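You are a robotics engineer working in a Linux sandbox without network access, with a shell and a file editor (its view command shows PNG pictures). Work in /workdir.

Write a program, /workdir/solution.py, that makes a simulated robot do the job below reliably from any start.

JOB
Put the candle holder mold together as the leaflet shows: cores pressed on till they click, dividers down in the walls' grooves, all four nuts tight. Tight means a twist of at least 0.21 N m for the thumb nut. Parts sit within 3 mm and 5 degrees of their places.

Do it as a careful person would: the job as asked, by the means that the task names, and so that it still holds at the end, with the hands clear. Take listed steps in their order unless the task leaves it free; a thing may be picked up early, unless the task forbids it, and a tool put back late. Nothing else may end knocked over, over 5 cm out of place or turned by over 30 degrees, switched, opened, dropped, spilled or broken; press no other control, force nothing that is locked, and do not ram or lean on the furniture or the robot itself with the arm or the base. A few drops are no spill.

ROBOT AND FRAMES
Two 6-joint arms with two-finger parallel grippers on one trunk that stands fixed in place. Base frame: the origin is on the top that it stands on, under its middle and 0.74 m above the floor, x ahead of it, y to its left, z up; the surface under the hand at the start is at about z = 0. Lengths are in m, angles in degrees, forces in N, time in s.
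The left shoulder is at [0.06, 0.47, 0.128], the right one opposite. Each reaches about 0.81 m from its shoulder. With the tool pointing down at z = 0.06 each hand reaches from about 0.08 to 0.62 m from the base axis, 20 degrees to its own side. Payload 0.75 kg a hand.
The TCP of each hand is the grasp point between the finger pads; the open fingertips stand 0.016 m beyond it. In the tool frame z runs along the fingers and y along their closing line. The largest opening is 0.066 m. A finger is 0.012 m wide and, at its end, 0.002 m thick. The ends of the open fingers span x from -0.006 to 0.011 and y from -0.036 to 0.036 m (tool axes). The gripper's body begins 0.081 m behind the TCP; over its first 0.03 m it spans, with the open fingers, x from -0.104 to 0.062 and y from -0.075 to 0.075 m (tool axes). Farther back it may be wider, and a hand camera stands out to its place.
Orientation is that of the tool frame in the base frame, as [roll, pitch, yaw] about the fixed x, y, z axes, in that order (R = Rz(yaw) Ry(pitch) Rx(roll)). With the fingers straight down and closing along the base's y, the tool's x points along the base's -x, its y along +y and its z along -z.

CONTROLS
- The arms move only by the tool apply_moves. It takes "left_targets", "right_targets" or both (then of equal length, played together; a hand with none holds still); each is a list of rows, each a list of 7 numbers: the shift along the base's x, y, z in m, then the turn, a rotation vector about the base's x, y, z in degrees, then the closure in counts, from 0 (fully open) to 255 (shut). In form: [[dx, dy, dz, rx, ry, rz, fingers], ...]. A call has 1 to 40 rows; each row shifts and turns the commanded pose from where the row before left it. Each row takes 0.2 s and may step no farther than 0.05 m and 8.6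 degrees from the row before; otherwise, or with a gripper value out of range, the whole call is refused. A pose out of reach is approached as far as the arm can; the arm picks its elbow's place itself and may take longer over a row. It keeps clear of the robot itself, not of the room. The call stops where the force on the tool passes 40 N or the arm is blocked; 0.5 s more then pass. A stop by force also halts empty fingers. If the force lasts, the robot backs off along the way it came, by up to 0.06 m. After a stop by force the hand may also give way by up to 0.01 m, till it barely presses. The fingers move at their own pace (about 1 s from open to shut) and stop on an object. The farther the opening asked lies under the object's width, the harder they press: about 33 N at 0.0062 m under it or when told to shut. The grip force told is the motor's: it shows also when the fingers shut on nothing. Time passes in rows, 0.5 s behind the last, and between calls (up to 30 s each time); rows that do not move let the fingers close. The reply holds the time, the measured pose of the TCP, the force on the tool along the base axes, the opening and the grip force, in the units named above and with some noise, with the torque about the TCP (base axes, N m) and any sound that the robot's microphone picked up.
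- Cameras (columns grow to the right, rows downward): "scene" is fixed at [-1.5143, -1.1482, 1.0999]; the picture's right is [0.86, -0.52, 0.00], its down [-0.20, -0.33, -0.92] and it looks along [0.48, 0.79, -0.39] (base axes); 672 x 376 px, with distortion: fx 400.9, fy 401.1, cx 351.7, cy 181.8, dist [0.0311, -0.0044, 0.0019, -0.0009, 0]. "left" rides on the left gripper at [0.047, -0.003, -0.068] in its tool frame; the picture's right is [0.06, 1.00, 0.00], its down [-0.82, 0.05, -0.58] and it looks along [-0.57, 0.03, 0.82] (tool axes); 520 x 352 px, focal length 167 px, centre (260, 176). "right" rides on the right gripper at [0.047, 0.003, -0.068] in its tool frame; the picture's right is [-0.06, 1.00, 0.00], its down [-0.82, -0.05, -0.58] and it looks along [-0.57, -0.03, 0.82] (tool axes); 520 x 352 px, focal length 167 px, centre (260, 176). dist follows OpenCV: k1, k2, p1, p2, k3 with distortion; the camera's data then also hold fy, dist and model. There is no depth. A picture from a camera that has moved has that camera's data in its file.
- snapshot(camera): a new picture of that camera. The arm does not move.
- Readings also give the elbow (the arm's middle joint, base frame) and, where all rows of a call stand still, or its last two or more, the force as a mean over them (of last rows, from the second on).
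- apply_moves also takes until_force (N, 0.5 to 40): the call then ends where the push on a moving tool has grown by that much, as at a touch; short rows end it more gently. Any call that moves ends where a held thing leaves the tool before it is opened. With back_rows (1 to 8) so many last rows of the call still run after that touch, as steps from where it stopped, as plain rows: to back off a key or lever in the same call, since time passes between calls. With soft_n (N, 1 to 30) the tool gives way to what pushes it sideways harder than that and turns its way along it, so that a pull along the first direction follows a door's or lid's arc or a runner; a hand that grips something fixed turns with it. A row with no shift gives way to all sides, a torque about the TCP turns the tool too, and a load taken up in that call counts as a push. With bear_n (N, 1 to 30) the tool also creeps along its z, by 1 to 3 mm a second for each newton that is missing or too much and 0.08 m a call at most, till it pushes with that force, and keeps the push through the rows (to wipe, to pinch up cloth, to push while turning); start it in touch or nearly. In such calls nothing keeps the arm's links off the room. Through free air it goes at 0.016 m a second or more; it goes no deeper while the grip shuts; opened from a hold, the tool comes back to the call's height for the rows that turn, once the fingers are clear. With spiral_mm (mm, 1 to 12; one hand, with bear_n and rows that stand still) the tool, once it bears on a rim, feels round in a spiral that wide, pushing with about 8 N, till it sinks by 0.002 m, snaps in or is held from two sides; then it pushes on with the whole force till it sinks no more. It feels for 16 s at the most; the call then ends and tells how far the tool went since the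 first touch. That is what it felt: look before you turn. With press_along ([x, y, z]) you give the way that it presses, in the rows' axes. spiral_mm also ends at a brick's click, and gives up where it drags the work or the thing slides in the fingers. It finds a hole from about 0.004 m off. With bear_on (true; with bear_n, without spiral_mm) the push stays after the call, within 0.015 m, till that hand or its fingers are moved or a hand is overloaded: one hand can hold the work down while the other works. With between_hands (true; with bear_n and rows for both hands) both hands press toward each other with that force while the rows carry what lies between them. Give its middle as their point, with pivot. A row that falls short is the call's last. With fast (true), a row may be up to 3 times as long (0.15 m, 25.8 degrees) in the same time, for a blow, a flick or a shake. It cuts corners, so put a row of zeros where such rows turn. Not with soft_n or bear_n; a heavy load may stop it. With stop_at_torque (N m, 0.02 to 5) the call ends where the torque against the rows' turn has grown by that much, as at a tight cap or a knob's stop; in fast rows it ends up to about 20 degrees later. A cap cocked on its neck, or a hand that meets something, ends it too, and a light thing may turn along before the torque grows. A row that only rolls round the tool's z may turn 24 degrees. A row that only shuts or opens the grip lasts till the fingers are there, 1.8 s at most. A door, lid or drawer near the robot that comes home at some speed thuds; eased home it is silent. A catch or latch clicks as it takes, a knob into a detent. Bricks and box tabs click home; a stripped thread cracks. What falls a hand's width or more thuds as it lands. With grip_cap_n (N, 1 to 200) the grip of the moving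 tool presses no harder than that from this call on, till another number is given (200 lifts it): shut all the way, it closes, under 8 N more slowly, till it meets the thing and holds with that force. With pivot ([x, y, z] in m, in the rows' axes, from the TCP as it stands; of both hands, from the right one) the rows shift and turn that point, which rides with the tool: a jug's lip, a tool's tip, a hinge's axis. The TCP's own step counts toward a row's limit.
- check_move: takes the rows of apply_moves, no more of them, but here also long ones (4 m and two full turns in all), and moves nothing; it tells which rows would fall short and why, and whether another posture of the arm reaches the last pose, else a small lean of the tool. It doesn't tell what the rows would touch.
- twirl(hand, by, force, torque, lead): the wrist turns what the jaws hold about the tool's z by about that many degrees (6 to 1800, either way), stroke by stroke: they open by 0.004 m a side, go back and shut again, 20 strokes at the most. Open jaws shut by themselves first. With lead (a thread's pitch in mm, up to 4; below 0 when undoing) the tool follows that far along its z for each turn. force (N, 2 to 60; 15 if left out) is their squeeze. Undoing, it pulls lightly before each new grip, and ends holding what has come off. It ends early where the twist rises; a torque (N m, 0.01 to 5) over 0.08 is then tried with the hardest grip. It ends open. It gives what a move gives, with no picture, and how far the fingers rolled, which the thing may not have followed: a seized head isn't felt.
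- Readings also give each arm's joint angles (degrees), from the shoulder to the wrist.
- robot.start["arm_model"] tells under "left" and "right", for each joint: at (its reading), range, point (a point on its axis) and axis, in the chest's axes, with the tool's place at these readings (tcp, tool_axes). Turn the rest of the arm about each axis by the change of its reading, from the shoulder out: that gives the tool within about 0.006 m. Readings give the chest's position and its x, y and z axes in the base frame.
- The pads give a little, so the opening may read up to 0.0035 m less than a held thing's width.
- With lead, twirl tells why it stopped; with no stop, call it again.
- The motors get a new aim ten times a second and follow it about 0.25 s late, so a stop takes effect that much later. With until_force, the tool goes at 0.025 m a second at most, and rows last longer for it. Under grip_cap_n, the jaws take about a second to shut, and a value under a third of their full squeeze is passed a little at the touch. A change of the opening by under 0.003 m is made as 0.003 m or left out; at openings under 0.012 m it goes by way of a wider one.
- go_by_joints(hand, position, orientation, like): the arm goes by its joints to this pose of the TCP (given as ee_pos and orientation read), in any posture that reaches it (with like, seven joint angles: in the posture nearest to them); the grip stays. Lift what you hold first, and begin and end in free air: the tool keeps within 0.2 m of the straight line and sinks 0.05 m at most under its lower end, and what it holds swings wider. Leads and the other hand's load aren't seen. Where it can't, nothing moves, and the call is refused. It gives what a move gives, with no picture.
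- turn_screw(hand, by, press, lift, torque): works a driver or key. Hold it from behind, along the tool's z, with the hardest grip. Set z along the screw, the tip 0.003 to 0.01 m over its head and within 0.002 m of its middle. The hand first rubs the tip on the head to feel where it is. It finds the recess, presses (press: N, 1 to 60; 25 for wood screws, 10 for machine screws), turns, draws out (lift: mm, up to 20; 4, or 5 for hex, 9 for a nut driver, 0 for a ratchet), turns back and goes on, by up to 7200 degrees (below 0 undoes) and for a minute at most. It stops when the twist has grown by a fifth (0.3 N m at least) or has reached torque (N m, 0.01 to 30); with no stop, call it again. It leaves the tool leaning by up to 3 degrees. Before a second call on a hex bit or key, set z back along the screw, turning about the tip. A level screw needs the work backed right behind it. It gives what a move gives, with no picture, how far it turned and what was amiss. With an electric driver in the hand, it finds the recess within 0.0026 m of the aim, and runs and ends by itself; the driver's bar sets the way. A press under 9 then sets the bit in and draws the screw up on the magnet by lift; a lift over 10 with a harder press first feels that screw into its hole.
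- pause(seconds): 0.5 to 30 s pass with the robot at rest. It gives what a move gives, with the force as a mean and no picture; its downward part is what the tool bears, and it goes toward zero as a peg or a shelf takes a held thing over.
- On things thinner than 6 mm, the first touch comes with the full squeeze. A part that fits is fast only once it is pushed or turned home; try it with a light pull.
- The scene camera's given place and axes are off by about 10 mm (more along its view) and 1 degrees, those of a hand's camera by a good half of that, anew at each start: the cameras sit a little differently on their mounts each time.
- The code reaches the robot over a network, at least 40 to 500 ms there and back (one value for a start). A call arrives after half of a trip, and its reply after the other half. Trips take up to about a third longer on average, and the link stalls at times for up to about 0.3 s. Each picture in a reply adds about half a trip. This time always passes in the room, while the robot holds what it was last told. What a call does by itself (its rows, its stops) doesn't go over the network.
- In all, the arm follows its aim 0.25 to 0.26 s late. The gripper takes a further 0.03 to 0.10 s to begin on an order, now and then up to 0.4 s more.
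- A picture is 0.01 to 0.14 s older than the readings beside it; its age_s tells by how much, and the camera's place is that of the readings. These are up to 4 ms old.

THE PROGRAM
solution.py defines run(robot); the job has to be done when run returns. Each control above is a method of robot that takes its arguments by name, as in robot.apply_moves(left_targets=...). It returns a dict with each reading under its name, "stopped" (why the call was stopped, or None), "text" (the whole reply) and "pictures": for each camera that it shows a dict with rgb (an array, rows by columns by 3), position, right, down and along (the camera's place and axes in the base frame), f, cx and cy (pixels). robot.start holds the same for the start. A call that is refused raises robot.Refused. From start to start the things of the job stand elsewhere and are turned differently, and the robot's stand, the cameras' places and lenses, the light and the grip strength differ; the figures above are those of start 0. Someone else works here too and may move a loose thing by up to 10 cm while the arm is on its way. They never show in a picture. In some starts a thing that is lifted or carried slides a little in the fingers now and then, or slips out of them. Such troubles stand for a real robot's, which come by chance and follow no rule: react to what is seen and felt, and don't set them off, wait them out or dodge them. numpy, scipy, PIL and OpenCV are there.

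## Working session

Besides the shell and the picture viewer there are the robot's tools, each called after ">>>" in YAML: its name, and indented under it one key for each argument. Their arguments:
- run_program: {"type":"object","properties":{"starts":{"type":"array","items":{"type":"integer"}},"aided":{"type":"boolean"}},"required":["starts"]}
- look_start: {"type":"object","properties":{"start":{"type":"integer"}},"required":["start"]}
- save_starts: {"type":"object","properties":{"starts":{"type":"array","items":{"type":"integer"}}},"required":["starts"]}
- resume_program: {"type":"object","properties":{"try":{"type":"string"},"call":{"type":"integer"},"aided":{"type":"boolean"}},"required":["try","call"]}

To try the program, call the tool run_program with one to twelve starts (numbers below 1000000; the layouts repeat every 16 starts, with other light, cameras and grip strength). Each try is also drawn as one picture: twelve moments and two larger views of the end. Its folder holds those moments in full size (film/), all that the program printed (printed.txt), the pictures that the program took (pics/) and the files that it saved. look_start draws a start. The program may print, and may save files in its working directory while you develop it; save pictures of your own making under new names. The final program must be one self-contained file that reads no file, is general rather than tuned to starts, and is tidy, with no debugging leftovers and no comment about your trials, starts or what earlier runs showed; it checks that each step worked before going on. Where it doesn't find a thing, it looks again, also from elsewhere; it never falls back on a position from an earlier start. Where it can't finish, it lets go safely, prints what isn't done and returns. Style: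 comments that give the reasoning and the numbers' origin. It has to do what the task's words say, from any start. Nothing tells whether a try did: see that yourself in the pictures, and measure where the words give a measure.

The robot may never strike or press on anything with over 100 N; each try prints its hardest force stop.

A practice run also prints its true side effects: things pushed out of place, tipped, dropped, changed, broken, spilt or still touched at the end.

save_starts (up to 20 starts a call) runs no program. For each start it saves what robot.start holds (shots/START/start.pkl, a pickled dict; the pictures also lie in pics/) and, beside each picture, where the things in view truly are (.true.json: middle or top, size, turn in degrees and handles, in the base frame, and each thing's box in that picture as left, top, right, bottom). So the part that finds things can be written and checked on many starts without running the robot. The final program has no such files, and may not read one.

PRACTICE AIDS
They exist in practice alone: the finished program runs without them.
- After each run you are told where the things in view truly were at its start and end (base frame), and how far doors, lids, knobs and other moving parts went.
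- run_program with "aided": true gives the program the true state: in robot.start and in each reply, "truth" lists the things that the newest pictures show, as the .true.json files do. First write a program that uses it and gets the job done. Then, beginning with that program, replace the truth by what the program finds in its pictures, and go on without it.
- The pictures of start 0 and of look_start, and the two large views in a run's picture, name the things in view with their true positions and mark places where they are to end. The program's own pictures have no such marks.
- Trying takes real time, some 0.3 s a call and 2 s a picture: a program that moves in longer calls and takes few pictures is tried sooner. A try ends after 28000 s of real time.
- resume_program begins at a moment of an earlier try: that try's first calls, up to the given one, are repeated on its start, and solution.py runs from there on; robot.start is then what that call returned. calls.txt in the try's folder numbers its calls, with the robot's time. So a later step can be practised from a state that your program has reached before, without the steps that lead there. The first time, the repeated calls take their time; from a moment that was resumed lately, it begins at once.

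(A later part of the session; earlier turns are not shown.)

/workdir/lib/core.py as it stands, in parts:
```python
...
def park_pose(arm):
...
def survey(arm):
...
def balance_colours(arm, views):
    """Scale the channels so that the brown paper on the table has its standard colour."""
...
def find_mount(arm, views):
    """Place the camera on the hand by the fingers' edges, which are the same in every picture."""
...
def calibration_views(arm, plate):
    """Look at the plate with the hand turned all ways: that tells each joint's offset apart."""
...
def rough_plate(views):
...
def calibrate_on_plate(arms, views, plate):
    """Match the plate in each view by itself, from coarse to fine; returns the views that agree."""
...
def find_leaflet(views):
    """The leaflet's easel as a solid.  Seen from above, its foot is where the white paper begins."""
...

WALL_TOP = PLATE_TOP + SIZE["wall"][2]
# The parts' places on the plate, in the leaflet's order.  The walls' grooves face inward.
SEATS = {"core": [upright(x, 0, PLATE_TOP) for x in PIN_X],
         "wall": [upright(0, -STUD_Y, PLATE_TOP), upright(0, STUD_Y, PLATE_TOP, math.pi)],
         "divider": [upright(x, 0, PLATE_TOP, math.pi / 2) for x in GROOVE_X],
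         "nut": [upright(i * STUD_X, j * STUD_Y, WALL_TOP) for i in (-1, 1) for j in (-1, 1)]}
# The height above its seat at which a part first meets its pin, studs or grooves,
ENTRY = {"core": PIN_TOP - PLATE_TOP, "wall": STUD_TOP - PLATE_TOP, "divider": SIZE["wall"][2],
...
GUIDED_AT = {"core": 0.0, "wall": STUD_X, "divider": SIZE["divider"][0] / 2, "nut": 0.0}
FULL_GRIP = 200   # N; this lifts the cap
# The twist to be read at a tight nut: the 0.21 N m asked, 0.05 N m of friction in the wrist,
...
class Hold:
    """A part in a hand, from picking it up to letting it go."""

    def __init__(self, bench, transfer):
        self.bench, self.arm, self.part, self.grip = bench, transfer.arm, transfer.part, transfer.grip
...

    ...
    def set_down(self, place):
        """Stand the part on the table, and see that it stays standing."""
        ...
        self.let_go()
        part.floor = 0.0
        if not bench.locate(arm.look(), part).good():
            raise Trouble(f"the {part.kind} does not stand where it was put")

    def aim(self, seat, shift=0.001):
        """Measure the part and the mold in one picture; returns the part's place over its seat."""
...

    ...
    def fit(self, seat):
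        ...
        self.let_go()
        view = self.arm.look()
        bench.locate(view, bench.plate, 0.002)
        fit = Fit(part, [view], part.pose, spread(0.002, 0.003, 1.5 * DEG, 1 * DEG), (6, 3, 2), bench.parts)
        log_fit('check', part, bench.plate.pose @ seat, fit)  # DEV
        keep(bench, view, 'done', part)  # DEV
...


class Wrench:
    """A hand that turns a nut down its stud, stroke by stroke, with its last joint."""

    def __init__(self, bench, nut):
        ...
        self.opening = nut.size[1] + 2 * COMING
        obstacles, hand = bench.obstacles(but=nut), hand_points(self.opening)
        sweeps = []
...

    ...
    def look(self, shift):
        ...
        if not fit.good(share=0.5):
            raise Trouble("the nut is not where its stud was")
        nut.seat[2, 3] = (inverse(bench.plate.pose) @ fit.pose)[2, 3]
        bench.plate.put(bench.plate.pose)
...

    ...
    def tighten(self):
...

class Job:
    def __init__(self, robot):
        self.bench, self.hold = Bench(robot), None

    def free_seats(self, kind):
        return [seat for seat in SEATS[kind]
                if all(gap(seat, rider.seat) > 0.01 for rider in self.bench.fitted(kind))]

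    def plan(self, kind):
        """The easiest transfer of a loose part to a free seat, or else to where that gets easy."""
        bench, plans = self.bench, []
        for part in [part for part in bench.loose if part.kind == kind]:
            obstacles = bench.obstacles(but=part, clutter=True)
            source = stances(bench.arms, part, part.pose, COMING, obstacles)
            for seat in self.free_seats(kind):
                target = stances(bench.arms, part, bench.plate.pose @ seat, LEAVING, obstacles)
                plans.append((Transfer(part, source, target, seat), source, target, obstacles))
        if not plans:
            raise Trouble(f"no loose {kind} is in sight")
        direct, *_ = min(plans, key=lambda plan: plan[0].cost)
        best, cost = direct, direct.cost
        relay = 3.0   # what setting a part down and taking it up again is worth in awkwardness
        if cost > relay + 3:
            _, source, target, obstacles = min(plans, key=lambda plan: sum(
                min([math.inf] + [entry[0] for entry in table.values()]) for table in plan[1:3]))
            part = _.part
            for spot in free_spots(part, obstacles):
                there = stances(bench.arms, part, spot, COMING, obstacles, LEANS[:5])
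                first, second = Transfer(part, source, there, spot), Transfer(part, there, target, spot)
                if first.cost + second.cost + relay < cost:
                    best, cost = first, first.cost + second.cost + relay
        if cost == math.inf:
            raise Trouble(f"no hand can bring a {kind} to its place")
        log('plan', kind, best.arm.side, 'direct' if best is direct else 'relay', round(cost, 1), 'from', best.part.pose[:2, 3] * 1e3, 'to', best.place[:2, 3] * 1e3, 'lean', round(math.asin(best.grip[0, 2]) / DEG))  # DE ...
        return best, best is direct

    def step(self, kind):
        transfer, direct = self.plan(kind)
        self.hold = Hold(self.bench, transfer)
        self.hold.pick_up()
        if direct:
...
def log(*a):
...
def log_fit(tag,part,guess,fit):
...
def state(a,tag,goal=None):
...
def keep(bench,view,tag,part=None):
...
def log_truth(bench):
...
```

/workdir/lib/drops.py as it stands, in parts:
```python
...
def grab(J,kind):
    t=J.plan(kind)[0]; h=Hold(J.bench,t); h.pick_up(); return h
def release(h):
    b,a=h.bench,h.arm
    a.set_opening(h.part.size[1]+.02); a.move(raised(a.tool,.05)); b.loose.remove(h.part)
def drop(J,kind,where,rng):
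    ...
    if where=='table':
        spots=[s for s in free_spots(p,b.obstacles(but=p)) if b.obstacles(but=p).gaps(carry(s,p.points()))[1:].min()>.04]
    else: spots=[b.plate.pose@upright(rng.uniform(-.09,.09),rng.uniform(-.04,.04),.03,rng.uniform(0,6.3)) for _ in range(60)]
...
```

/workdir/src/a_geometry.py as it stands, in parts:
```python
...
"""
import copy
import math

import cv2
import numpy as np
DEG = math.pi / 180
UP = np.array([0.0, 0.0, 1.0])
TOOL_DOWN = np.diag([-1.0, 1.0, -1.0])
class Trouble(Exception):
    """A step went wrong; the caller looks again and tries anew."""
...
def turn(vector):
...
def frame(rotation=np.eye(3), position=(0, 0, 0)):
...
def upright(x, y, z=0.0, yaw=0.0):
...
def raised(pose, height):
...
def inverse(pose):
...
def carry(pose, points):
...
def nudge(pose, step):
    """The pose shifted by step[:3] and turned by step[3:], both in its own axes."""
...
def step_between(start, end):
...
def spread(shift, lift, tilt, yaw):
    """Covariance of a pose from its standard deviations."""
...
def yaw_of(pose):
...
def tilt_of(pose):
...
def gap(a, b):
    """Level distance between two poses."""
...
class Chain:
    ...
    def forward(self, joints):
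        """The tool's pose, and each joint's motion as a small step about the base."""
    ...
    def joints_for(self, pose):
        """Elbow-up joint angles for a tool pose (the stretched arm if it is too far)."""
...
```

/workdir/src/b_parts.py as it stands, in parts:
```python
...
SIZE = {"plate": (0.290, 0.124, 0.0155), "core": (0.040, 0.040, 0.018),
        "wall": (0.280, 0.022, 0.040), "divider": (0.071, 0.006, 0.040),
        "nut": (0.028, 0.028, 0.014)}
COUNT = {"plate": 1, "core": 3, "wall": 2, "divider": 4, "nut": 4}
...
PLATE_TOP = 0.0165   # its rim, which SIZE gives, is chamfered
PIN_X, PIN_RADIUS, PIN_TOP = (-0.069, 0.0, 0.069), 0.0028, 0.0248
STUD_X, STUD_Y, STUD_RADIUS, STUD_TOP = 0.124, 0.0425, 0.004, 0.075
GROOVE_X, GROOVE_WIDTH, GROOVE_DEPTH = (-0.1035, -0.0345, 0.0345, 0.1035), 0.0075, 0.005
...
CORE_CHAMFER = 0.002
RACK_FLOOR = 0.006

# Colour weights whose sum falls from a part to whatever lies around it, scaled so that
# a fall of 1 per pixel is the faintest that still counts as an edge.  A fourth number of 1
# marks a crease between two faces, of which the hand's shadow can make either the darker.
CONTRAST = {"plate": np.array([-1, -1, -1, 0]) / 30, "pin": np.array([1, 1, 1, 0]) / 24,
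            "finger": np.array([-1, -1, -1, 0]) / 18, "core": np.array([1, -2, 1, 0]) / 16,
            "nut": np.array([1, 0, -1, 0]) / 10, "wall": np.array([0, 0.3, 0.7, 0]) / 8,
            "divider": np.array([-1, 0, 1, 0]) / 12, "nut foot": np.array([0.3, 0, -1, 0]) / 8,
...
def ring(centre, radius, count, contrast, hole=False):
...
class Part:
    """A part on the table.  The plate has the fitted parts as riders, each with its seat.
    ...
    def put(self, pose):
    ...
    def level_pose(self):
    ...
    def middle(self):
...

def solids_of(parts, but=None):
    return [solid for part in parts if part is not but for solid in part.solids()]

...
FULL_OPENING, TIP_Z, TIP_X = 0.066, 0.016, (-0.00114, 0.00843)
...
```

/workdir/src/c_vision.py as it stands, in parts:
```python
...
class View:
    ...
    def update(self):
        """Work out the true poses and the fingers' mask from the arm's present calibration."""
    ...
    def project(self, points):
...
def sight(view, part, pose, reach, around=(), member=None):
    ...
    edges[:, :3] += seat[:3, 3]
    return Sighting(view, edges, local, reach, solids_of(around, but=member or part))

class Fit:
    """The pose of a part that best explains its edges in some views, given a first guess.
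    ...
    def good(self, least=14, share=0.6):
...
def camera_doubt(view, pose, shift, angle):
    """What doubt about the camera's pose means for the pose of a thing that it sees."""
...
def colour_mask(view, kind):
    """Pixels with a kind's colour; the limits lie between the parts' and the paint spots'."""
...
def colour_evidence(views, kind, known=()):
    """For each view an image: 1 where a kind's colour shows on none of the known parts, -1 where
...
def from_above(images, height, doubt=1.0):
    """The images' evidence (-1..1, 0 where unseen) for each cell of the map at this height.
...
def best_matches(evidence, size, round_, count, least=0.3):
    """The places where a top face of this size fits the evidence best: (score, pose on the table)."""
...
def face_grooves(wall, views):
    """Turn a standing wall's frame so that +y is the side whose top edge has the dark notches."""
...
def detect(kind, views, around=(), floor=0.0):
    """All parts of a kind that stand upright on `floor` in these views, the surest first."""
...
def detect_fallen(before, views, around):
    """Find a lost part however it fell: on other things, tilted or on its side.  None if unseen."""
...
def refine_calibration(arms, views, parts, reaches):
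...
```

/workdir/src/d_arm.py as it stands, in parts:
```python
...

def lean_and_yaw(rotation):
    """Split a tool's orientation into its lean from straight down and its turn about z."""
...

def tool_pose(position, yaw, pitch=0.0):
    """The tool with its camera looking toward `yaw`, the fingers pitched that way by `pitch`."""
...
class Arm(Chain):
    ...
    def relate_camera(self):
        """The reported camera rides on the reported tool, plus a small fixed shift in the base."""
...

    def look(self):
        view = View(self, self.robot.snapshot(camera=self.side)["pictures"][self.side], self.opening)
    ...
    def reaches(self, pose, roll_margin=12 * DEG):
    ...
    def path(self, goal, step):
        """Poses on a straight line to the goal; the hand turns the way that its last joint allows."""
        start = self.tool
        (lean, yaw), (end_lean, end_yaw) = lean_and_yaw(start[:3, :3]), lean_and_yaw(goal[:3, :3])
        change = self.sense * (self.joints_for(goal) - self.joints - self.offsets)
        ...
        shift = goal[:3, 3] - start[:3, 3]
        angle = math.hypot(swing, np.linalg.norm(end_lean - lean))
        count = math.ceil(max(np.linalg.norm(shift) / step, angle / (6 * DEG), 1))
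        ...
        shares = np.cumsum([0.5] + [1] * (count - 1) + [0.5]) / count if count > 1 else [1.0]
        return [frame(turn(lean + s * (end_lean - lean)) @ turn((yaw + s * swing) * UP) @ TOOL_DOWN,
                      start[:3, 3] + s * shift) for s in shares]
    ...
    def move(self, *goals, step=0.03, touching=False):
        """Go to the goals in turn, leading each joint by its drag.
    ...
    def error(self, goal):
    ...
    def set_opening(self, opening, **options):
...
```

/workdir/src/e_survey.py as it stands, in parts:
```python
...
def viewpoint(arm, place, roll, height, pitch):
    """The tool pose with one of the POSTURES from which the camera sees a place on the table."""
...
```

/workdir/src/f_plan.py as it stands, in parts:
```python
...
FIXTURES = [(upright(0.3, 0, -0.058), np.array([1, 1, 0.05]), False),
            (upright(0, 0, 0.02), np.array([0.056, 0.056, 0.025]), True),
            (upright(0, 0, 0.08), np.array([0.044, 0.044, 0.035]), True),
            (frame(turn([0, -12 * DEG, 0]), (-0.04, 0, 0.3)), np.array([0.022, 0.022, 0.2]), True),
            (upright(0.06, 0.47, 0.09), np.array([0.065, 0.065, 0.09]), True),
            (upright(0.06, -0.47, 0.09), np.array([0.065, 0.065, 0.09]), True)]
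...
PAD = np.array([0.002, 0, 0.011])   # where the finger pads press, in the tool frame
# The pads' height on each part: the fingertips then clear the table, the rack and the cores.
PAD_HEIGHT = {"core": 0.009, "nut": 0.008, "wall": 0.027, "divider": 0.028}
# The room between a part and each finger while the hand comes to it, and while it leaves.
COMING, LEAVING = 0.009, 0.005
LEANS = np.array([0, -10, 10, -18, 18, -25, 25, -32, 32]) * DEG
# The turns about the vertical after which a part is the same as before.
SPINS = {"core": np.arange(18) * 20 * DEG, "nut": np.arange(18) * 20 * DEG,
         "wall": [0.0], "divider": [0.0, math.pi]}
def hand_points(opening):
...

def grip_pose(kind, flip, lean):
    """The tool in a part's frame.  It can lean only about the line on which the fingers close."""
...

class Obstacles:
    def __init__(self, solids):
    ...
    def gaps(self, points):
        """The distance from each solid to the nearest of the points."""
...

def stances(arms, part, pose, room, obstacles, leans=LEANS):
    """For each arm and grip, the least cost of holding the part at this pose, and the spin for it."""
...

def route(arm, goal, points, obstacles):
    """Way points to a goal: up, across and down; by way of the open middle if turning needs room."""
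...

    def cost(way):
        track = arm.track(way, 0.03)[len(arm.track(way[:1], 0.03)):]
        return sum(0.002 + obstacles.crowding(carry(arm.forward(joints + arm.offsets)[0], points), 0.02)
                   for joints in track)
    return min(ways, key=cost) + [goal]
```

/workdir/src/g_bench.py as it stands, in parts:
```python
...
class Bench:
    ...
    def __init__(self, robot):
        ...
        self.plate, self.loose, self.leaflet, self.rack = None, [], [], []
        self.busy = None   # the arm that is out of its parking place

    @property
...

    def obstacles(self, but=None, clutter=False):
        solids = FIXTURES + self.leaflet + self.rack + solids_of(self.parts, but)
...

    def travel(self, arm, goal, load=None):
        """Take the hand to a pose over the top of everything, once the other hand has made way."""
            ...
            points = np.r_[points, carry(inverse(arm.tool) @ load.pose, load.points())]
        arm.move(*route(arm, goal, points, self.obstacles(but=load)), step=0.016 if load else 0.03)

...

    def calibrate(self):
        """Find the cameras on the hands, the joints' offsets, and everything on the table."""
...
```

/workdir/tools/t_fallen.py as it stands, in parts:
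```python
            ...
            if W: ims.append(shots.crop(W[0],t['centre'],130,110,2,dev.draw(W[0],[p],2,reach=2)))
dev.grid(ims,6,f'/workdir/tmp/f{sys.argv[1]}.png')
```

```bash
cd /workdir && python3 - <<'E'
import sys; sys.path.insert(0,'/workdir/tmp')
from ed import *
# ---- arm: lean in the hand's own yawed axes
between('d_arm.py','def lean_and_yaw','def tool_pose','''def yaw_and_lean(rotation):
    """Split a tool's orientation into a turn about z and then a lean from straight down."""
    axis = np.cross(-UP, rotation[:, 2])
    sine = np.linalg.norm(axis)
    lean = axis / (sine + 1e-12) * math.atan2(sine, -rotation[2, 2])
    yaw = yaw_of(turn(-lean) @ rotation @ TOOL_DOWN)
    return yaw, turn(-yaw * UP) @ lean


''')
sub('d_arm.py','(lean, yaw), (end_lean, end_yaw) = lean_and_yaw(start[:3, :3]), lean_and_yaw(goal[:3, :3])','(yaw, lean), (end_yaw, end_lean) = yaw_and_lean(start[:3, :3]), yaw_and_lean(goal[:3, :3])')
sub('d_arm.py','frame(turn(lean + s * (end_lean - lean)) @ turn((yaw + s * swing) * UP) @ TOOL_DOWN,','frame(turn((yaw + s * swing) * UP) @ turn(lean + s * (end_lean - lean)) @ TOOL_DOWN,')
sub('d_arm.py','angle = math.hypot(swing, np.linalg.norm(end_lean - lean))','angle = abs(swing) + np.linalg.norm(end_lean - lean)')
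# ---- plan
sub('f_plan.py','''"divider": 0.028}
''','''"divider": 0.028}
LYING_PAD_HEIGHT = {"wall": 0.010, "divider": 0.0045}   # at a divider the tips touch its floor
''')
sub('f_plan.py','''# The turns about the vertical''','''# Two hands on one part lean away from each other, each this far from the part's middle.
SHARED_LEAN, SHARED_SHIFT = 22 * DEG, 0.013
# The turns about the vertical''')
between('f_plan.py','def grip_pose','class Obstacles','''def grip_pose(part, flip, lean, shared=False):
    """The tool in a part's frame.  It can lean only about the line on which the fingers close."""
    along = -shared * SHARED_SHIFT * np.sign(lean) * math.cos(flip)
    height = (LYING_PAD_HEIGHT if part.lying else PAD_HEIGHT)[part.kind] + 0.003 * abs(math.sin(lean))
    pad = PAD * [part.kind != "nut", 1, 1]   # a nut lies on the wrist's axis
    return tool_pose((along, 0, height), flip, lean) @ upright(*-pad)


''')
between('f_plan.py','def stances(','def route(','''def stances(arms, part, pose, room, obstacles, leans=LEANS, whim=0.0):
    """For each arm and grip, the least cost of holding the part at this pose, and the spin for it.

    A `whim` adds that much chance to the costs, so that what has failed is tried another way."""
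    table, hand, spins = {}, hand_points(part.size[1] + 2 * room), SPINS[part.kind]
    if part.lying:
        leans, spins = (-SHARED_LEAN, SHARED_LEAN), [0.0]
        hand[:, 2] = np.minimum(hand[:, 2], TIP_Z - 0.005)   # the tips may touch what it lies on
    for flip in (0.0, math.pi) if len(spins) == 1 else (0.0,):
        for lean in leans:
            grip = grip_pose(part, flip, lean, part.lying)
            load = carry(inverse(grip), part.points())
            # Leaning forward lowers the camera, which then judges places less well.
            strain = (lean / (20 * DEG)) ** 2 * (0.6 if lean > 0 else 0.3)
            for arm in arms:
                cost, spin = min(
                    (stance_cost(arm, pose @ upright(0, 0, 0, spin) @ grip, hand, load, obstacles)
                     + whim * random.random(), spin) for spin in spins)
                if cost < math.inf:
                    table[arm, flip, lean] = cost + strain, spin
    return table


def least_cost(table):
    return min((cost for cost, _ in table.values()), default=math.inf)


class Transfer:
    """The cheapest way for one hand to take a part from one table of stances to another."""

    def __init__(self, part, source, target, place):
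        self.part, self.source, self.target, self.cost = part, source, target, math.inf
        for key in source:
            if key in target and source[key][0] + target[key][0] < self.cost:
                self.cost, self.arm = source[key][0] + target[key][0], key[0]
                self.grip, self.spin = grip_pose(part, *key[1:], part.lying), source[key][1]
                self.place = place @ upright(0, 0, 0, target[key][1])


def free_spots(part, obstacles):
    """Poses on the bare table between the arms where the part could stand for a while."""
    yaws = np.arange({"wall": 8, "divider": 4}.get(part.kind, 1)) * 45 * DEG
    spots = [upright(x, y, 0, yaw) for x in np.arange(0.12, 0.45, 0.035)
             for y in np.arange(-0.315, 0.32, 0.035) for yaw in yaws]
    points = part.points()
    # Farther out lie the finished mosaic pieces and the tools, which are not mapped.
    return [spot for spot in spots if np.abs(carry(spot, points)[:, 1]).max() < 0.36
            and obstacles.gaps(carry(spot, points))[1:].min() > 0.018]


''')
between('f_plan.py','    def cost(way):',None,'''    def cost(way):
        track = arm.track(way, 0.03)[len(arm.track(way[:1], 0.03)):]
        tools = [arm.forward(joints + arm.offsets)[0] for joints in track]
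        return sum(0.002 + 0.05 * (not arm.reaches(tool, 0)) + obstacles.crowding(carry(tool, points), 0.02)
                   for tool in tools)
    return min(ways, key=cost) + [goal]
''')
sub('a_geometry.py','import math\n','import math\nimport random\n')
# ---- bench
sub('g_bench.py','''        self.busy = None   # the arm that is out of its parking place
''','''        self.lost = []     # parts that are missing, each where it was last seen
        self.busy = None   # the arm that is out of its parking place
        self.rounds = 0    # how often the table has been surveyed
''')
between('g_bench.py','    def obstacles(self','    def travel(','''    def missing(self, kind):
        return COUNT[kind] - sum(part.kind == kind for part in self.parts)

    def obstacles(self, *but, clutter=False):
        solids = FIXTURES + self.leaflet + self.rack + solids_of(self.parts, *but)
        if clutter:
            # Clear cups, hard to see and 0.11 m high, may stand beyond the farthest part.
            edge = max([0.525] + [part.pose[0, 3] + 0.06 for part in self.loose])
            solids.append((upright(edge + 0.2, 0, 0.05), np.array([0.2, 0.7, 0.06]), False))
        return Obstacles(solids)

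''')
sub('b_parts.py','''def solids_of(parts, but=None):
    return [solid for part in parts if part is not but for solid in part.solids()]''','''def solids_of(parts, *but):
    return [solid for part in parts if part not in but for solid in part.solids()]''')
sub('c_vision.py','solids_of(around, but=member or part)','solids_of(around, member or part)')
sub('g_bench.py','self.obstacles(but=load)','self.obstacles(load)')
sub('h_job.py','bench.obstacles(but=nut)','bench.obstacles(nut)')
sub('/workdir/lib/drops.py','obstacles(but=p)','obstacles(p)',0)
between('g_bench.py','    def calibrate(self):',None,'''    def survey(self):
        self.rounds += 1
        return [view for arm in self.arms for view in survey(arm, self.rounds - 1)]

    def calibrate(self):
        """Find the cameras on the hands, the joints' offsets, and everything on the table."""
        for arm in self.arms:
            arm.move(park_pose(arm))
        views = self.survey()
        for arm in self.arms:
            own = [view for view in views if view.arm is arm]
            balance_colours(arm, own)
            find_mount(arm, own)
        plate = rough_plate(views)
        for arm in self.arms:
            views += calibration_views(arm, plate)
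            on_mount = step_between(arm.nominal_mount, arm.mount)
            arm.relate_camera()
            arm.mount = nudge(arm.nominal_mount, on_mount)
        for view in views:
            view.update()
        calibrate_on_plate(self.arms, views, plate)
        self.plate = plate
        # The parts that a first search finds sharpen the calibration for the second.
        for _ in range(2):
            self.find_loose(views)
            refine_calibration(self.arms, views, self.parts, (3, 2))
        self.leaflet = find_leaflet(views)
        # The rack is a block 0.018 m high with a slot every 0.036 m.
        self.rack = [(part.pose @ upright(0, 0, 0.003), np.array([0.031, 0.018, 0.009]), False)
                     for part in self.loose if part.floor == RACK_FLOOR]
        self.lost = [Part(kind, plate.pose) for kind in SEATS for _ in range(self.missing(kind))]
        log_truth(self)  # DEV

    def find_loose(self, views):
        """List the parts that stand upright on the table or in the rack."""
        self.loose = []
        for kind in ("wall", "core", "nut", "divider"):
            floors = (RACK_FLOOR, 0.0) if kind == "divider" else (0.0,)
            for part in [part for floor in floors for part in detect(kind, views, self.parts, floor)]:
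                part.floor = min(floors, key=lambda floor: abs(floor - part.pose[2, 3]))
                if (self.missing(kind) and abs(part.pose[2, 3] - part.floor) < 0.004
                        and not self.knows(part)):
                    part.put(part.level_pose())
                    self.loose.append(part)
        log('loose', [(p.kind, (p.pose[:3, 3] * 1e3).round().tolist()) for p in self.loose])  # DEV

    def knows(self, part):
        return any(other.kind == part.kind and np.linalg.norm(other.middle() - part.middle()) < 0.015
                   for other in self.parts)

    def find_mold(self, views):
        """Try the plate where it was, where its colour is, and under any wall at a fitted one's height."""
        def likely(kind, height):
            evidence = from_above(colour_evidence(views, kind), height, 2)
            return [pose for _, pose in best_matches(evidence, SIZE[kind], False, COUNT[kind], 0.1)]
        before, fits = self.plate.level_pose(), []
        under_walls = [wall @ upright(0, s * STUD_Y) for wall in likely("wall", WALL_TOP) for s in (-1, 1)]
        for guess in [before] + likely("plate", PLATE_TOP) + under_walls:
            if guess[:3, 0] @ before[:3, 0] < 0:
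                guess = guess @ upright(0, 0, 0, math.pi)
            self.plate.put(guess)
            fits.append(Fit(self.plate, views, guess, spread(0.01, 0.001, 0.1 * DEG, 3 * DEG), (8, 4, 2),
                            self.plate.riders, [self.plate] + self.fitted("core", "wall")))
        best = max(fits, key=lambda fit: fit.matched * fit.share)
        found = best.good(100, 0.5)
        self.plate.put(best.pose if found else before)
        log('find_mold', [(f.matched, f.expected) for f in fits], best.pose[:2, 3] * 1e3)  # DEV
        if not found:
            raise Trouble("the mold is not in sight")

    def look_around(self, place):
        """Near pictures of a place from all sides that the nearer arm can get to."""
        arm = min(self.arms, key=lambda arm: np.linalg.norm(place - arm.shoulder))
        views, hand, obstacles = [], hand_points(FULL_OPENING), self.obstacles()
        for posture in POSTURES:
            pose = viewpoint(arm, place, *posture)
            if stance_cost(arm, pose, hand, hand, obstacles) < 3:
                self.travel(arm, pose)
                views.append(arm.look())
        return views

    def take_stock(self):
        """Look over the whole table anew, and closely wherever a part that is missing was last."""
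        self.park()
        views, before = self.survey(), self.loose + self.lost
        self.find_mold(views)
        self.find_loose(views)
        self.lost = [part for part in before if self.missing(part.kind) and not self.knows(part)]
        for part in list(self.lost):
            if self.missing(part.kind):
                views += self.look_around(part.middle())
                found = detect_fallen(part, views, self.parts)
                log('fallen', part.kind, found and (found.lying, found.middle() * 1e3, round(tilt_of(found.pose) / DEG), round(yaw_of(found.pose) / DEG)))  # DEV
                if found:
                    self.loose.append(found)
                    self.lost.remove(part)
        log_truth(self)  # DEV

    def locate(self, view, part, shift=0.004, members=None):
        """Correct a part's place by a near view, in which it is known to about `shift`."""
        if part is self.plate and not members:
            members = [part] + self.fitted("core", "wall")
        if part.floor is None:
            guess, covariance = part.pose, spread(shift, shift / 2, 2 * DEG, 2 * DEG)
        else:
            guess, covariance = part.level_pose(), spread(shift, 0.0005, 0.05 * DEG, shift / 0.2)
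        fit = Fit(part, [view], guess, covariance + camera_doubt(view, guess, 0.0005, 0.15 * DEG),
                  (10, 5, 3, 2) if shift > 0.002 else (4, 3, 2), self.parts, members)
        log_fit('locate', part, guess, fit)  # DEV
        if fit.good():
            part.put(fit.pose)
        return fit
''')
# ---- job
sub('h_job.py','''WALL_TOP = PLATE_TOP + SIZE["wall"][2]
# The parts' places on the plate, in the leaflet's order.  The walls' grooves face inward.
SEATS = {"core": [upright(x, 0, PLATE_TOP) for x in PIN_X],
         "wall": [upright(0, -STUD_Y, PLATE_TOP), upright(0, STUD_Y, PLATE_TOP, math.pi)],
         "divider": [upright(x, 0, PLATE_TOP, math.pi / 2) for x in GROOVE_X],
         "nut": [upright(i * STUD_X, j * STUD_Y, WALL_TOP) for i in (-1, 1) for j in (-1, 1)]}
''','')
sub('b_parts.py','''RACK_FLOOR = 0.006
''','''RACK_FLOOR = 0.006
WALL_TOP = PLATE_TOP + SIZE["wall"][2]
# The parts' places on the plate, in the leaflet's order.  The walls' grooves face inward.
SEATS = {"core": [upright(x, 0, PLATE_TOP) for x in PIN_X],
         "wall": [upright(0, -STUD_Y, PLATE_TOP), upright(0, STUD_Y, PLATE_TOP, math.pi)],
         "divider": [upright(x, 0, PLATE_TOP, math.pi / 2) for x in GROOVE_X],
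         "nut": [upright(i * STUD_X, j * STUD_Y, WALL_TOP) for i in (-1, 1) for j in (-1, 1)]}
''')
sub('h_job.py','''FULL_GRIP = 200 ''','''HANDOVER = (0.29, 0.0, 0.2)   # in easy reach of both arms, and well above the mold
FULL_GRIP = 200 ''')
between('h_job.py','    def __init__(self, bench, transfer):','    def look(self):','''    def __init__(self, bench, arm, part, grip):
        self.bench, self.arm, self.part, self.grip = bench, arm, part, grip
        self.held = inverse(grip)   # the part in the tool frame

    def goal(self, pose):
        return pose @ inverse(self.held)

    def follow(self):
        self.part.put(self.arm.tool @ self.held)

    def holds(self):
        """Whether the fingers are shut on the part's width; the pads give a little."""
        return self.arm.closure == 255 and -0.004 < self.arm.opening - self.part.size[1] < 0.0015

    def pick_up(self, room):
        self.bench.travel(self.arm, self.goal(raised(self.part.pose, 0.045)))
        self.take(room, UP)

    def take(self, room, back):
        """Look at the part from close by, come to it from the side `back`, and shut."""
        bench, arm, part = self.bench, self.arm, self.part
        arm.set_opening(part.size[1] + 2 * room)
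        view = arm.look()
        found = bench.locate(view, part).good()
        keep(bench, view, 'above')  # DEV
        if not found:
            raise Trouble(f"the {part.kind} is not where it was")
        goal = self.goal(part.pose)
        arm.move(upright(*0.02 * back) @ goal)
        arm.move(goal, step=0.008, touching=part.lying)
        state(arm, 'at', goal)  # DEV
        if np.linalg.norm(arm.error(goal)) > 0.002:
            arm.move(goal, touching=part.lying)
            state(arm, 'again', goal)  # DEV
        if np.linalg.norm(arm.error(goal)) > 0.005:
            raise Trouble(f"something is in the way of the fingers at the {part.kind}")
        self.held = inverse(arm.tool) @ part.pose
        arm.set_opening(0, grip_cap_n=FULL_GRIP)
        state(arm, 'shut', goal)  # DEV
        if not self.holds():
            raise Trouble(f"the fingers did not close on the {part.kind}")
        self.follow()

    def hand_over(self):
        """Pass a lying part to the other hand, which takes it by its faces; returns the new Hold.

        One hand cannot roll a part upright, as its body would meet the table.  So each of the
        two tilts by half of the quarter turn, toward its own side."""
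        bench, giver, part = self.bench, self.arm, self.part
        taker = next(arm for arm in bench.arms if arm is not giver)
        place = upright(*HANDOVER, 0 if taker.side == "left" else math.pi) @ frame(turn([45 * DEG, 0, 0]))
        bench.travel(giver, self.goal(place), part)
        view = self.look()
        keep(bench, view, 'offer', part)  # DEV
        on_foot = frame(turn([-90 * DEG, 0, 0]), part.size * [0, -0.5, 0.5])
        righted = bench.loose[bench.loose.index(part)] = Part(part.kind, part.pose @ on_foot)
        righted.floor = None
        lean = math.copysign(SHARED_LEAN, self.grip[0, 3])
        grip = min((grip_pose(righted, 0, lean, True), grip_pose(righted, math.pi, -lean, True)),
                   key=lambda grip: abs(taker.joints_for(righted.pose @ grip)[5]))
        hold, leaver = Hold(bench, taker, righted, grip), taker
        try:
            taker.move(*(hold.goal(righted.pose) @ upright(0, 0, -back) for back in (0.15, 0.045)))
            hold.take(0.012, -taker.tool[:3, 2])
            leaver, bench.busy = giver, taker
        finally:
            leaver.set_opening(leaver.opening + 2 * LEAVING)
            leaver.move(leaver.tool @ upright(0, 0, -0.04), step=0.01)
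            leaver.move(leaver.tool @ upright(0, 0, -0.1), park_pose(leaver))
        return hold

''')
sub('h_job.py','''    def aim(self, seat, shift=0.001):''','''    def put_aside(self):
        """Set the part down on the free spot that suits the present grip best."""
        part, obstacles = self.part, self.bench.obstacles(self.part, clutter=True)
        hand, load = hand_points(part.size[1] + 2 * COMING), carry(self.held, part.points())
        spots = [spot @ upright(0, 0, 0, spin) for spot in free_spots(part, obstacles)
                 for spin in SPINS[part.kind]]
        costs = [stance_cost(self.arm, self.goal(spot), hand, load, obstacles) + gap(spot, part.pose)
                 + obstacles.crowding(carry(spot, part.points()), 0.04) for spot in spots]
        if min(costs, default=math.inf) == math.inf:
            raise Trouble(f"there is no room to put the {part.kind} down")
        self.set_down(spots[np.argmin(costs)])

    def aim(self, seat, shift=0.001):''')
sub('h_job.py','''        part.floor = 0.0
        if not bench.locate(arm.look(), part).good():
            raise Trouble(f"the {part.kind} does not stand where it was put")
''','''        part.floor, view = 0.0, arm.look()
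        if not bench.locate(view, part).good():
            raise Trouble(f"the {part.kind} does not stand where it was put")
        if part.kind == "wall" and not part.lying:
            face_grooves(part, [view])
''')
between('h_job.py','''        bench.locate(view, bench.plate, 0.002)
        fit = Fit(part''','class Wrench','''        mold_seen = bench.locate(view, bench.plate, 0.002).good()
        seat = raised(seat, NUT_START) if part.kind == "nut" else seat
        fit = Fit(part, [view], part.pose, spread(0.002, 0.003, 1.5 * DEG, 1 * DEG), (6, 3, 2), bench.parts)
        log_fit('check', part, bench.plate.pose @ seat, fit)  # DEV
        keep(bench, view, 'done', part)  # DEV
        # Its place is held to about 1 mm by pin, studs or grooves, so a part is either in or well out.
        off = np.abs(step_between(bench.plate.pose @ seat, fit.pose)[:3]).max()
        if mold_seen and not (fit.good() and off < 0.0045):
            raise Trouble(f"the {part.kind} has not stayed in its place")
        part.seat = seat
        bench.loose.remove(part)
        bench.plate.riders.append(part)
        bench.plate.put(bench.plate.pose)


''')
sub('h_job.py','''HANDOVER = (''','''NUT_START = 0.008   # above its seat, where a nut rests on the first turn of the thread
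HANDOVER = (''')
sub('h_job.py','''        view = self.arm.look()
        bench.locate(view, bench.plate, shift)
        fit = Fit(nut,''','''        view = self.arm.look()
        if not any(bench.locate(view, bench.plate, doubt).good() for doubt in (shift, 0.015)):
            raise Trouble("the mold is not where it was")
        fit = Fit(nut,''')
sub('h_job.py','''            raise Trouble("the nut is not where its stud was")
''','''            rim = carry(inverse(view.camera) @ nut.pose, ring(nut.size * UP, 0.009, 12, "nut")[:, :3])
            column, row = np.clip(view.project(rim), 0, np.array(view.fingers.shape[::-1]) - 1).astype(int).T
            if not colour_mask(view, "nut")[row, column].any():
                bench.plate.riders.remove(nut)
                bench.lost.append(nut)
            raise Trouble("the nut does not sit on its stud")
''')
between('h_job.py','class Job:',None,'''class Job:
    """Takes the leaflet's steps in order, and starts a step afresh when it has gone wrong."""

    def __init__(self, robot):
        self.bench, self.hold = Bench(robot), None
        self.setbacks = 0   # since the last part went into its place

    def free_seats(self, kind):
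        fitted = self.bench.fitted(kind) if self.bench.plate else []
        return [seat for seat in SEATS[kind] if all(gap(seat, part.seat) > 0.01 for part in fitted)]

    def slack_nuts(self):
        return [nut for nut in self.bench.fitted("nut") if not nut.tight] if self.bench.plate else []

    def to_do(self):
        return [kind for kind in SEATS if self.free_seats(kind)]

    def plan(self, kind, room, wary):
        """The easiest transfer of a loose part to a free seat, or else to where that gets easy.

        Returns it, and whether it goes to the seat.  Unless `wary`, the hand may brush fallen parts."""
        bench, whim = self.bench, max(self.setbacks - 1, 0)
        brushed = [part for part in bench.loose if part.floor is None and not wary]
        transfers = []
        for part in [part for part in bench.loose if part.kind == kind]:
            obstacles = bench.obstacles(part, *brushed, clutter=wary)
            source = stances(bench.arms, part, part.pose, room, obstacles, whim=whim)
            if part.lying and source:
                return Transfer(part, source, source, part.pose), False
            for seat in self.free_seats(kind) if source else ():
                target = stances(bench.arms, part, bench.plate.pose @ seat, LEAVING, obstacles, whim=whim)
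                transfers.append(Transfer(part, source, target, seat))
        # A fallen part goes first, as it may lie in the way of the others.
        transfers = [transfer for transfer in transfers if transfer.part.floor is None] or transfers
        if not transfers:
            return None, False
        best = direct = min(transfers, key=lambda transfer: transfer.cost)
        cost, relay = direct.cost, 3.0   # what setting down and taking up again is worth in awkwardness
        if cost > 2 * relay:
            whole = min(transfers, key=lambda each: least_cost(each.source) + least_cost(each.target))
            part, obstacles = whole.part, bench.obstacles(whole.part, clutter=True)
            for spot in free_spots(part, obstacles):
                there = stances(bench.arms, part, spot, COMING, obstacles, LEANS[:5])
                first, second = Transfer(part, whole.source, there, spot), Transfer(part, there, whole.target, spot)
                if first.cost + second.cost + relay < cost:
                    best, cost = first, first.cost + second.cost + relay
        log('plan', kind, best.arm.side, 'direct' if best is direct else 'relay', round(cost, 1), 'from', best.part.pose[:2, 3] * 1e3, 'to', best.place[:2, 3] * 1e3, 'lean', round(math.asin(best.grip[0, 2]) / DEG)) if cost < math.inf else 0  # DEV
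        return (best if cost < math.inf else None), best is direct

    def bring(self, kind):
        """Take a part of this kind to its seat, or one stage toward it; tells which."""
        for room, wary in ((COMING, True), (0.004, False)):
            transfer, to_seat = self.plan(kind, room, wary)
            if transfer:
                break
        else:
            raise Trouble(f"no {kind} is in sight that a hand could bring to its place")
        part = transfer.part
        part.put(part.pose @ upright(0, 0, 0, transfer.spin))
        self.hold = Hold(self.bench, transfer.arm, part, transfer.grip)
        self.hold.pick_up(room)
        if to_seat:
            self.hold.fit(transfer.place)
        elif part.lying:
            log('plan', kind, transfer.arm.side, 'handover', room)  # DEV
            self.hold = self.hold.hand_over()
            self.hold.put_aside()
        else:
            self.hold.set_down(transfer.place)
        self.hold = None
        return to_seat

    def free_hands(self):
        """Put down what is held, open the fingers and park the arms."""
        hold, self.hold = self.hold, None
        if hold and hold.arm.closure == 255:
            hold.follow()
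            if hold.holds():
                with contextlib.suppress(Trouble):
                    hold.put_aside()
        arm = self.bench.busy
        if arm and arm.closure == 255:
            arm.set_opening(arm.opening + 2 * LEAVING)
        self.bench.park()

    def run(self):
        bench, trouble, stages = self.bench, None, 0
        while (self.to_do() or self.slack_nuts()) and self.setbacks < 7 and stages < 7:
            try:
                if not bench.plate:
                    bench.calibrate()
                elif trouble:
                    self.free_hands()
                    bench.take_stock()
                trouble = None
                if self.slack_nuts():
                    Wrench(bench, self.slack_nuts()[0]).tighten()
                elif not self.bring(self.to_do()[0]):
                    stages += 1
                    continue
                self.setbacks = stages = 0
            except Trouble as setback:
                log('TROUBLE', setback)  # DEV
                trouble, self.setbacks = setback, self.setbacks + 1
        with contextlib.suppress(Trouble):
            self.free_hands()
        self.report(trouble)

    def report(self, trouble):
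        left = [f"{len(self.free_seats(kind))} {kind}(s) not fitted" for kind in self.to_do()]
        left += ["a nut not tight" for _ in self.slack_nuts()]
        print(f"Not done: {', '.join(left)}.  Last trouble: {trouble}." if left else
              "The mold is together, and all four nuts are tight.")


def run(robot):
    Job(robot).run()
''')
sub('a_geometry.py','import copy\n','import contextlib\nimport copy\n')
sub('/workdir/lib/drops.py',"t=J.plan(kind)[0]; h=Hold(J.bench,t); h.pick_up(); return h","t=J.plan(kind,COMING,True)[0]; t.part.put(t.part.pose@upright(0,0,0,t.spin)); h=Hold(J.bench,t.arm,t.part,t.grip); h.pick_up(COMING); return h")
sub('/workdir/lib/drops.py',"a.set_opening(h.part.size[1]+.02); a.move(raised(a.tool,.05)); b.loose.remove(h.part)","h.follow(); a.set_opening(h.part.size[1]+.02); a.move(raised(a.tool,.05))")
E
sh tools/build.sh; python3 -m pyflakes final.py 2>/dev/null; cat > tmp/t5.py <<'E'
import sys; sys.path.insert(0,'/workdir/lib')
from core import *; import pickle
b,V,near=pickle.load(open('runs/019_start47/scene.pkl','rb'))
def dense(opening):
    F=[(x,s*y,TIP_Z-h) for h in np.arange(0,.066,.002) for s in(-1,1) for x in np.linspace(-.0011-.366*h,.0084+.204*h,8) for y in np.linspace(opening/2,opening/2+.003+.43*h,4)]
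    B=[np.stack(np.meshgrid(*[np.arange(a,c+1e-6,.005) for a,c in S]),-1).reshape(-1,3) for S in (((-.03,.03),(-.08,.08),(-.115,-.07)),((.03,.065),(-.015,.015),(-.095,-.065)),((-.12,-.04),(-.035,.035),(-.15,-.095)),((-.04,.04),(-.04,.04),(-.22,-.16)))]
    return np.array(F),np.concatenate(B)
from scipy.spatial import cKDTree as T
for kind in('wall','divider'):
  for giver in b.arms:
    taker=[a for a in b.arms if a is not giver][0]
    place=upright(*HANDOVER,0 if taker.side=='left' else math.pi)@frame(turn([45*DEG,0,0]))
    part=Part(kind,place,True); up=Part(kind,place@frame(turn([-90*DEG,0,0]),part.size*[0,-.5,.5]))
    for flip in(0,math.pi):
      for l in(-SHARED_LEAN,SHARED_LEAN):
        g=grip_pose(part,flip,l,True); G=place@g; lean=math.copysign(SHARED_LEAN,g[0,3]); out=[]
        for g2 in(grip_pose(up,0,lean,True),grip_pose(up,math.pi,-lean,True)):
            K=up.pose@g2; A=[carry(G,x) for x in dense(.05)]; B=[carry(K,x) for x in dense(up.size[1]+.024)]
            out.append((taker.reaches(K) and taker.reaches(K@upright(0,0,-.15)),np.int32(taker.joints_for(K)[3:]/DEG).tolist(),round(T(A[0]).query(B[0])[0].min()*1e3),round(T(np.r_[A[0],A[1]]).query(B[1])[0].min()*1e3)))
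        print(kind,giver.side,round(flip),round(l/DEG),giver.reaches(G) and giver.reaches(G@upright(0,0,-.14)),np.int32(giver.joints_for(G)[3:]/DEG),out)
E
python3 tmp/t5.py
```

```text
wall left 0 -22 True [-12  25 -95] [(np.True_, [49, 73, -153], 18, 35), (np.True_, [49, 73, 26], 18, 38)]
wall left 0 22 True [  49   72 -155] [(np.True_, [-12, 27, -94], 18, 35), (np.True_, [-11, 27, 84], 18, 32)]
wall left 3 -22 True [49 73 24] [(np.True_, [-12, 27, -94], 18, 38), (np.True_, [-11, 27, 84], 18, 35)]
wall left 3 22 True [-10  25  83] [(np.True_, [49, 73, -153], 18, 32), (np.True_, [49, 73, 26], 18, 35)]
wall right 0 -22 True [49 73 24] [(np.True_, [-11, 27, 84], 18, 35), (np.True_, [-12, 27, -94], 18, 38)]
wall right 0 22 True [-10  25  83] [(np.True_, [49, 73, 26], 18, 35), (np.True_, [49, 73, -153], 18, 32)]
wall right 3 -22 True [-12  25 -95] [(np.True_, [49, 73, 26], 18, 38), (np.True_, [49, 73, -153], 18, 35)]
wall right 3 22 True [  49   72 -155] [(np.True_, [-11, 27, 84], 18, 32), (np.True_, [-12, 27, -94], 18, 35)]
divider left 0 -22 True [-12  25 -94] [(np.True_, [49, 72, -155], 17, 36), (np.True_, [49, 73, 24], 16, 39)]
divider left 0 22 True [  49   72 -155] [(np.True_, [-12, 26, -94], 17, 36), (np.True_, [-11, 26, 83], 18, 33)]
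divider left 3 -22 True [49 72 24] [(np.True_, [-12, 26, -94], 16, 39), (np.True_, [-11, 26, 83], 17, 36)]
divider left 3 22 True [-11  25  84] [(np.True_, [49, 72, -155], 18, 33), (np.True_, [49, 73, 24], 17, 36)]
divider right 0 -22 True [49 72 24] [(np.True_, [-11, 26, 83], 17, 36), (np.True_, [-12, 26, -94], 16, 39)]
divider right 0 22 True [-11  25  84] [(np.True_, [49, 73, 24], 17, 36), (np.True_, [49, 72, -155], 18, 33)]
divider right 3 -22 True [-12  25 -94] [(np.True_, [49, 73, 24], 16, 39), (np.True_, [49, 72, -155], 17, 36)]
divider right 3 22 True [  49   72 -155] [(np.True_, [-11, 26, 83], 18, 33), (np.True_, [-12, 26, -94], 17, 36)]
```

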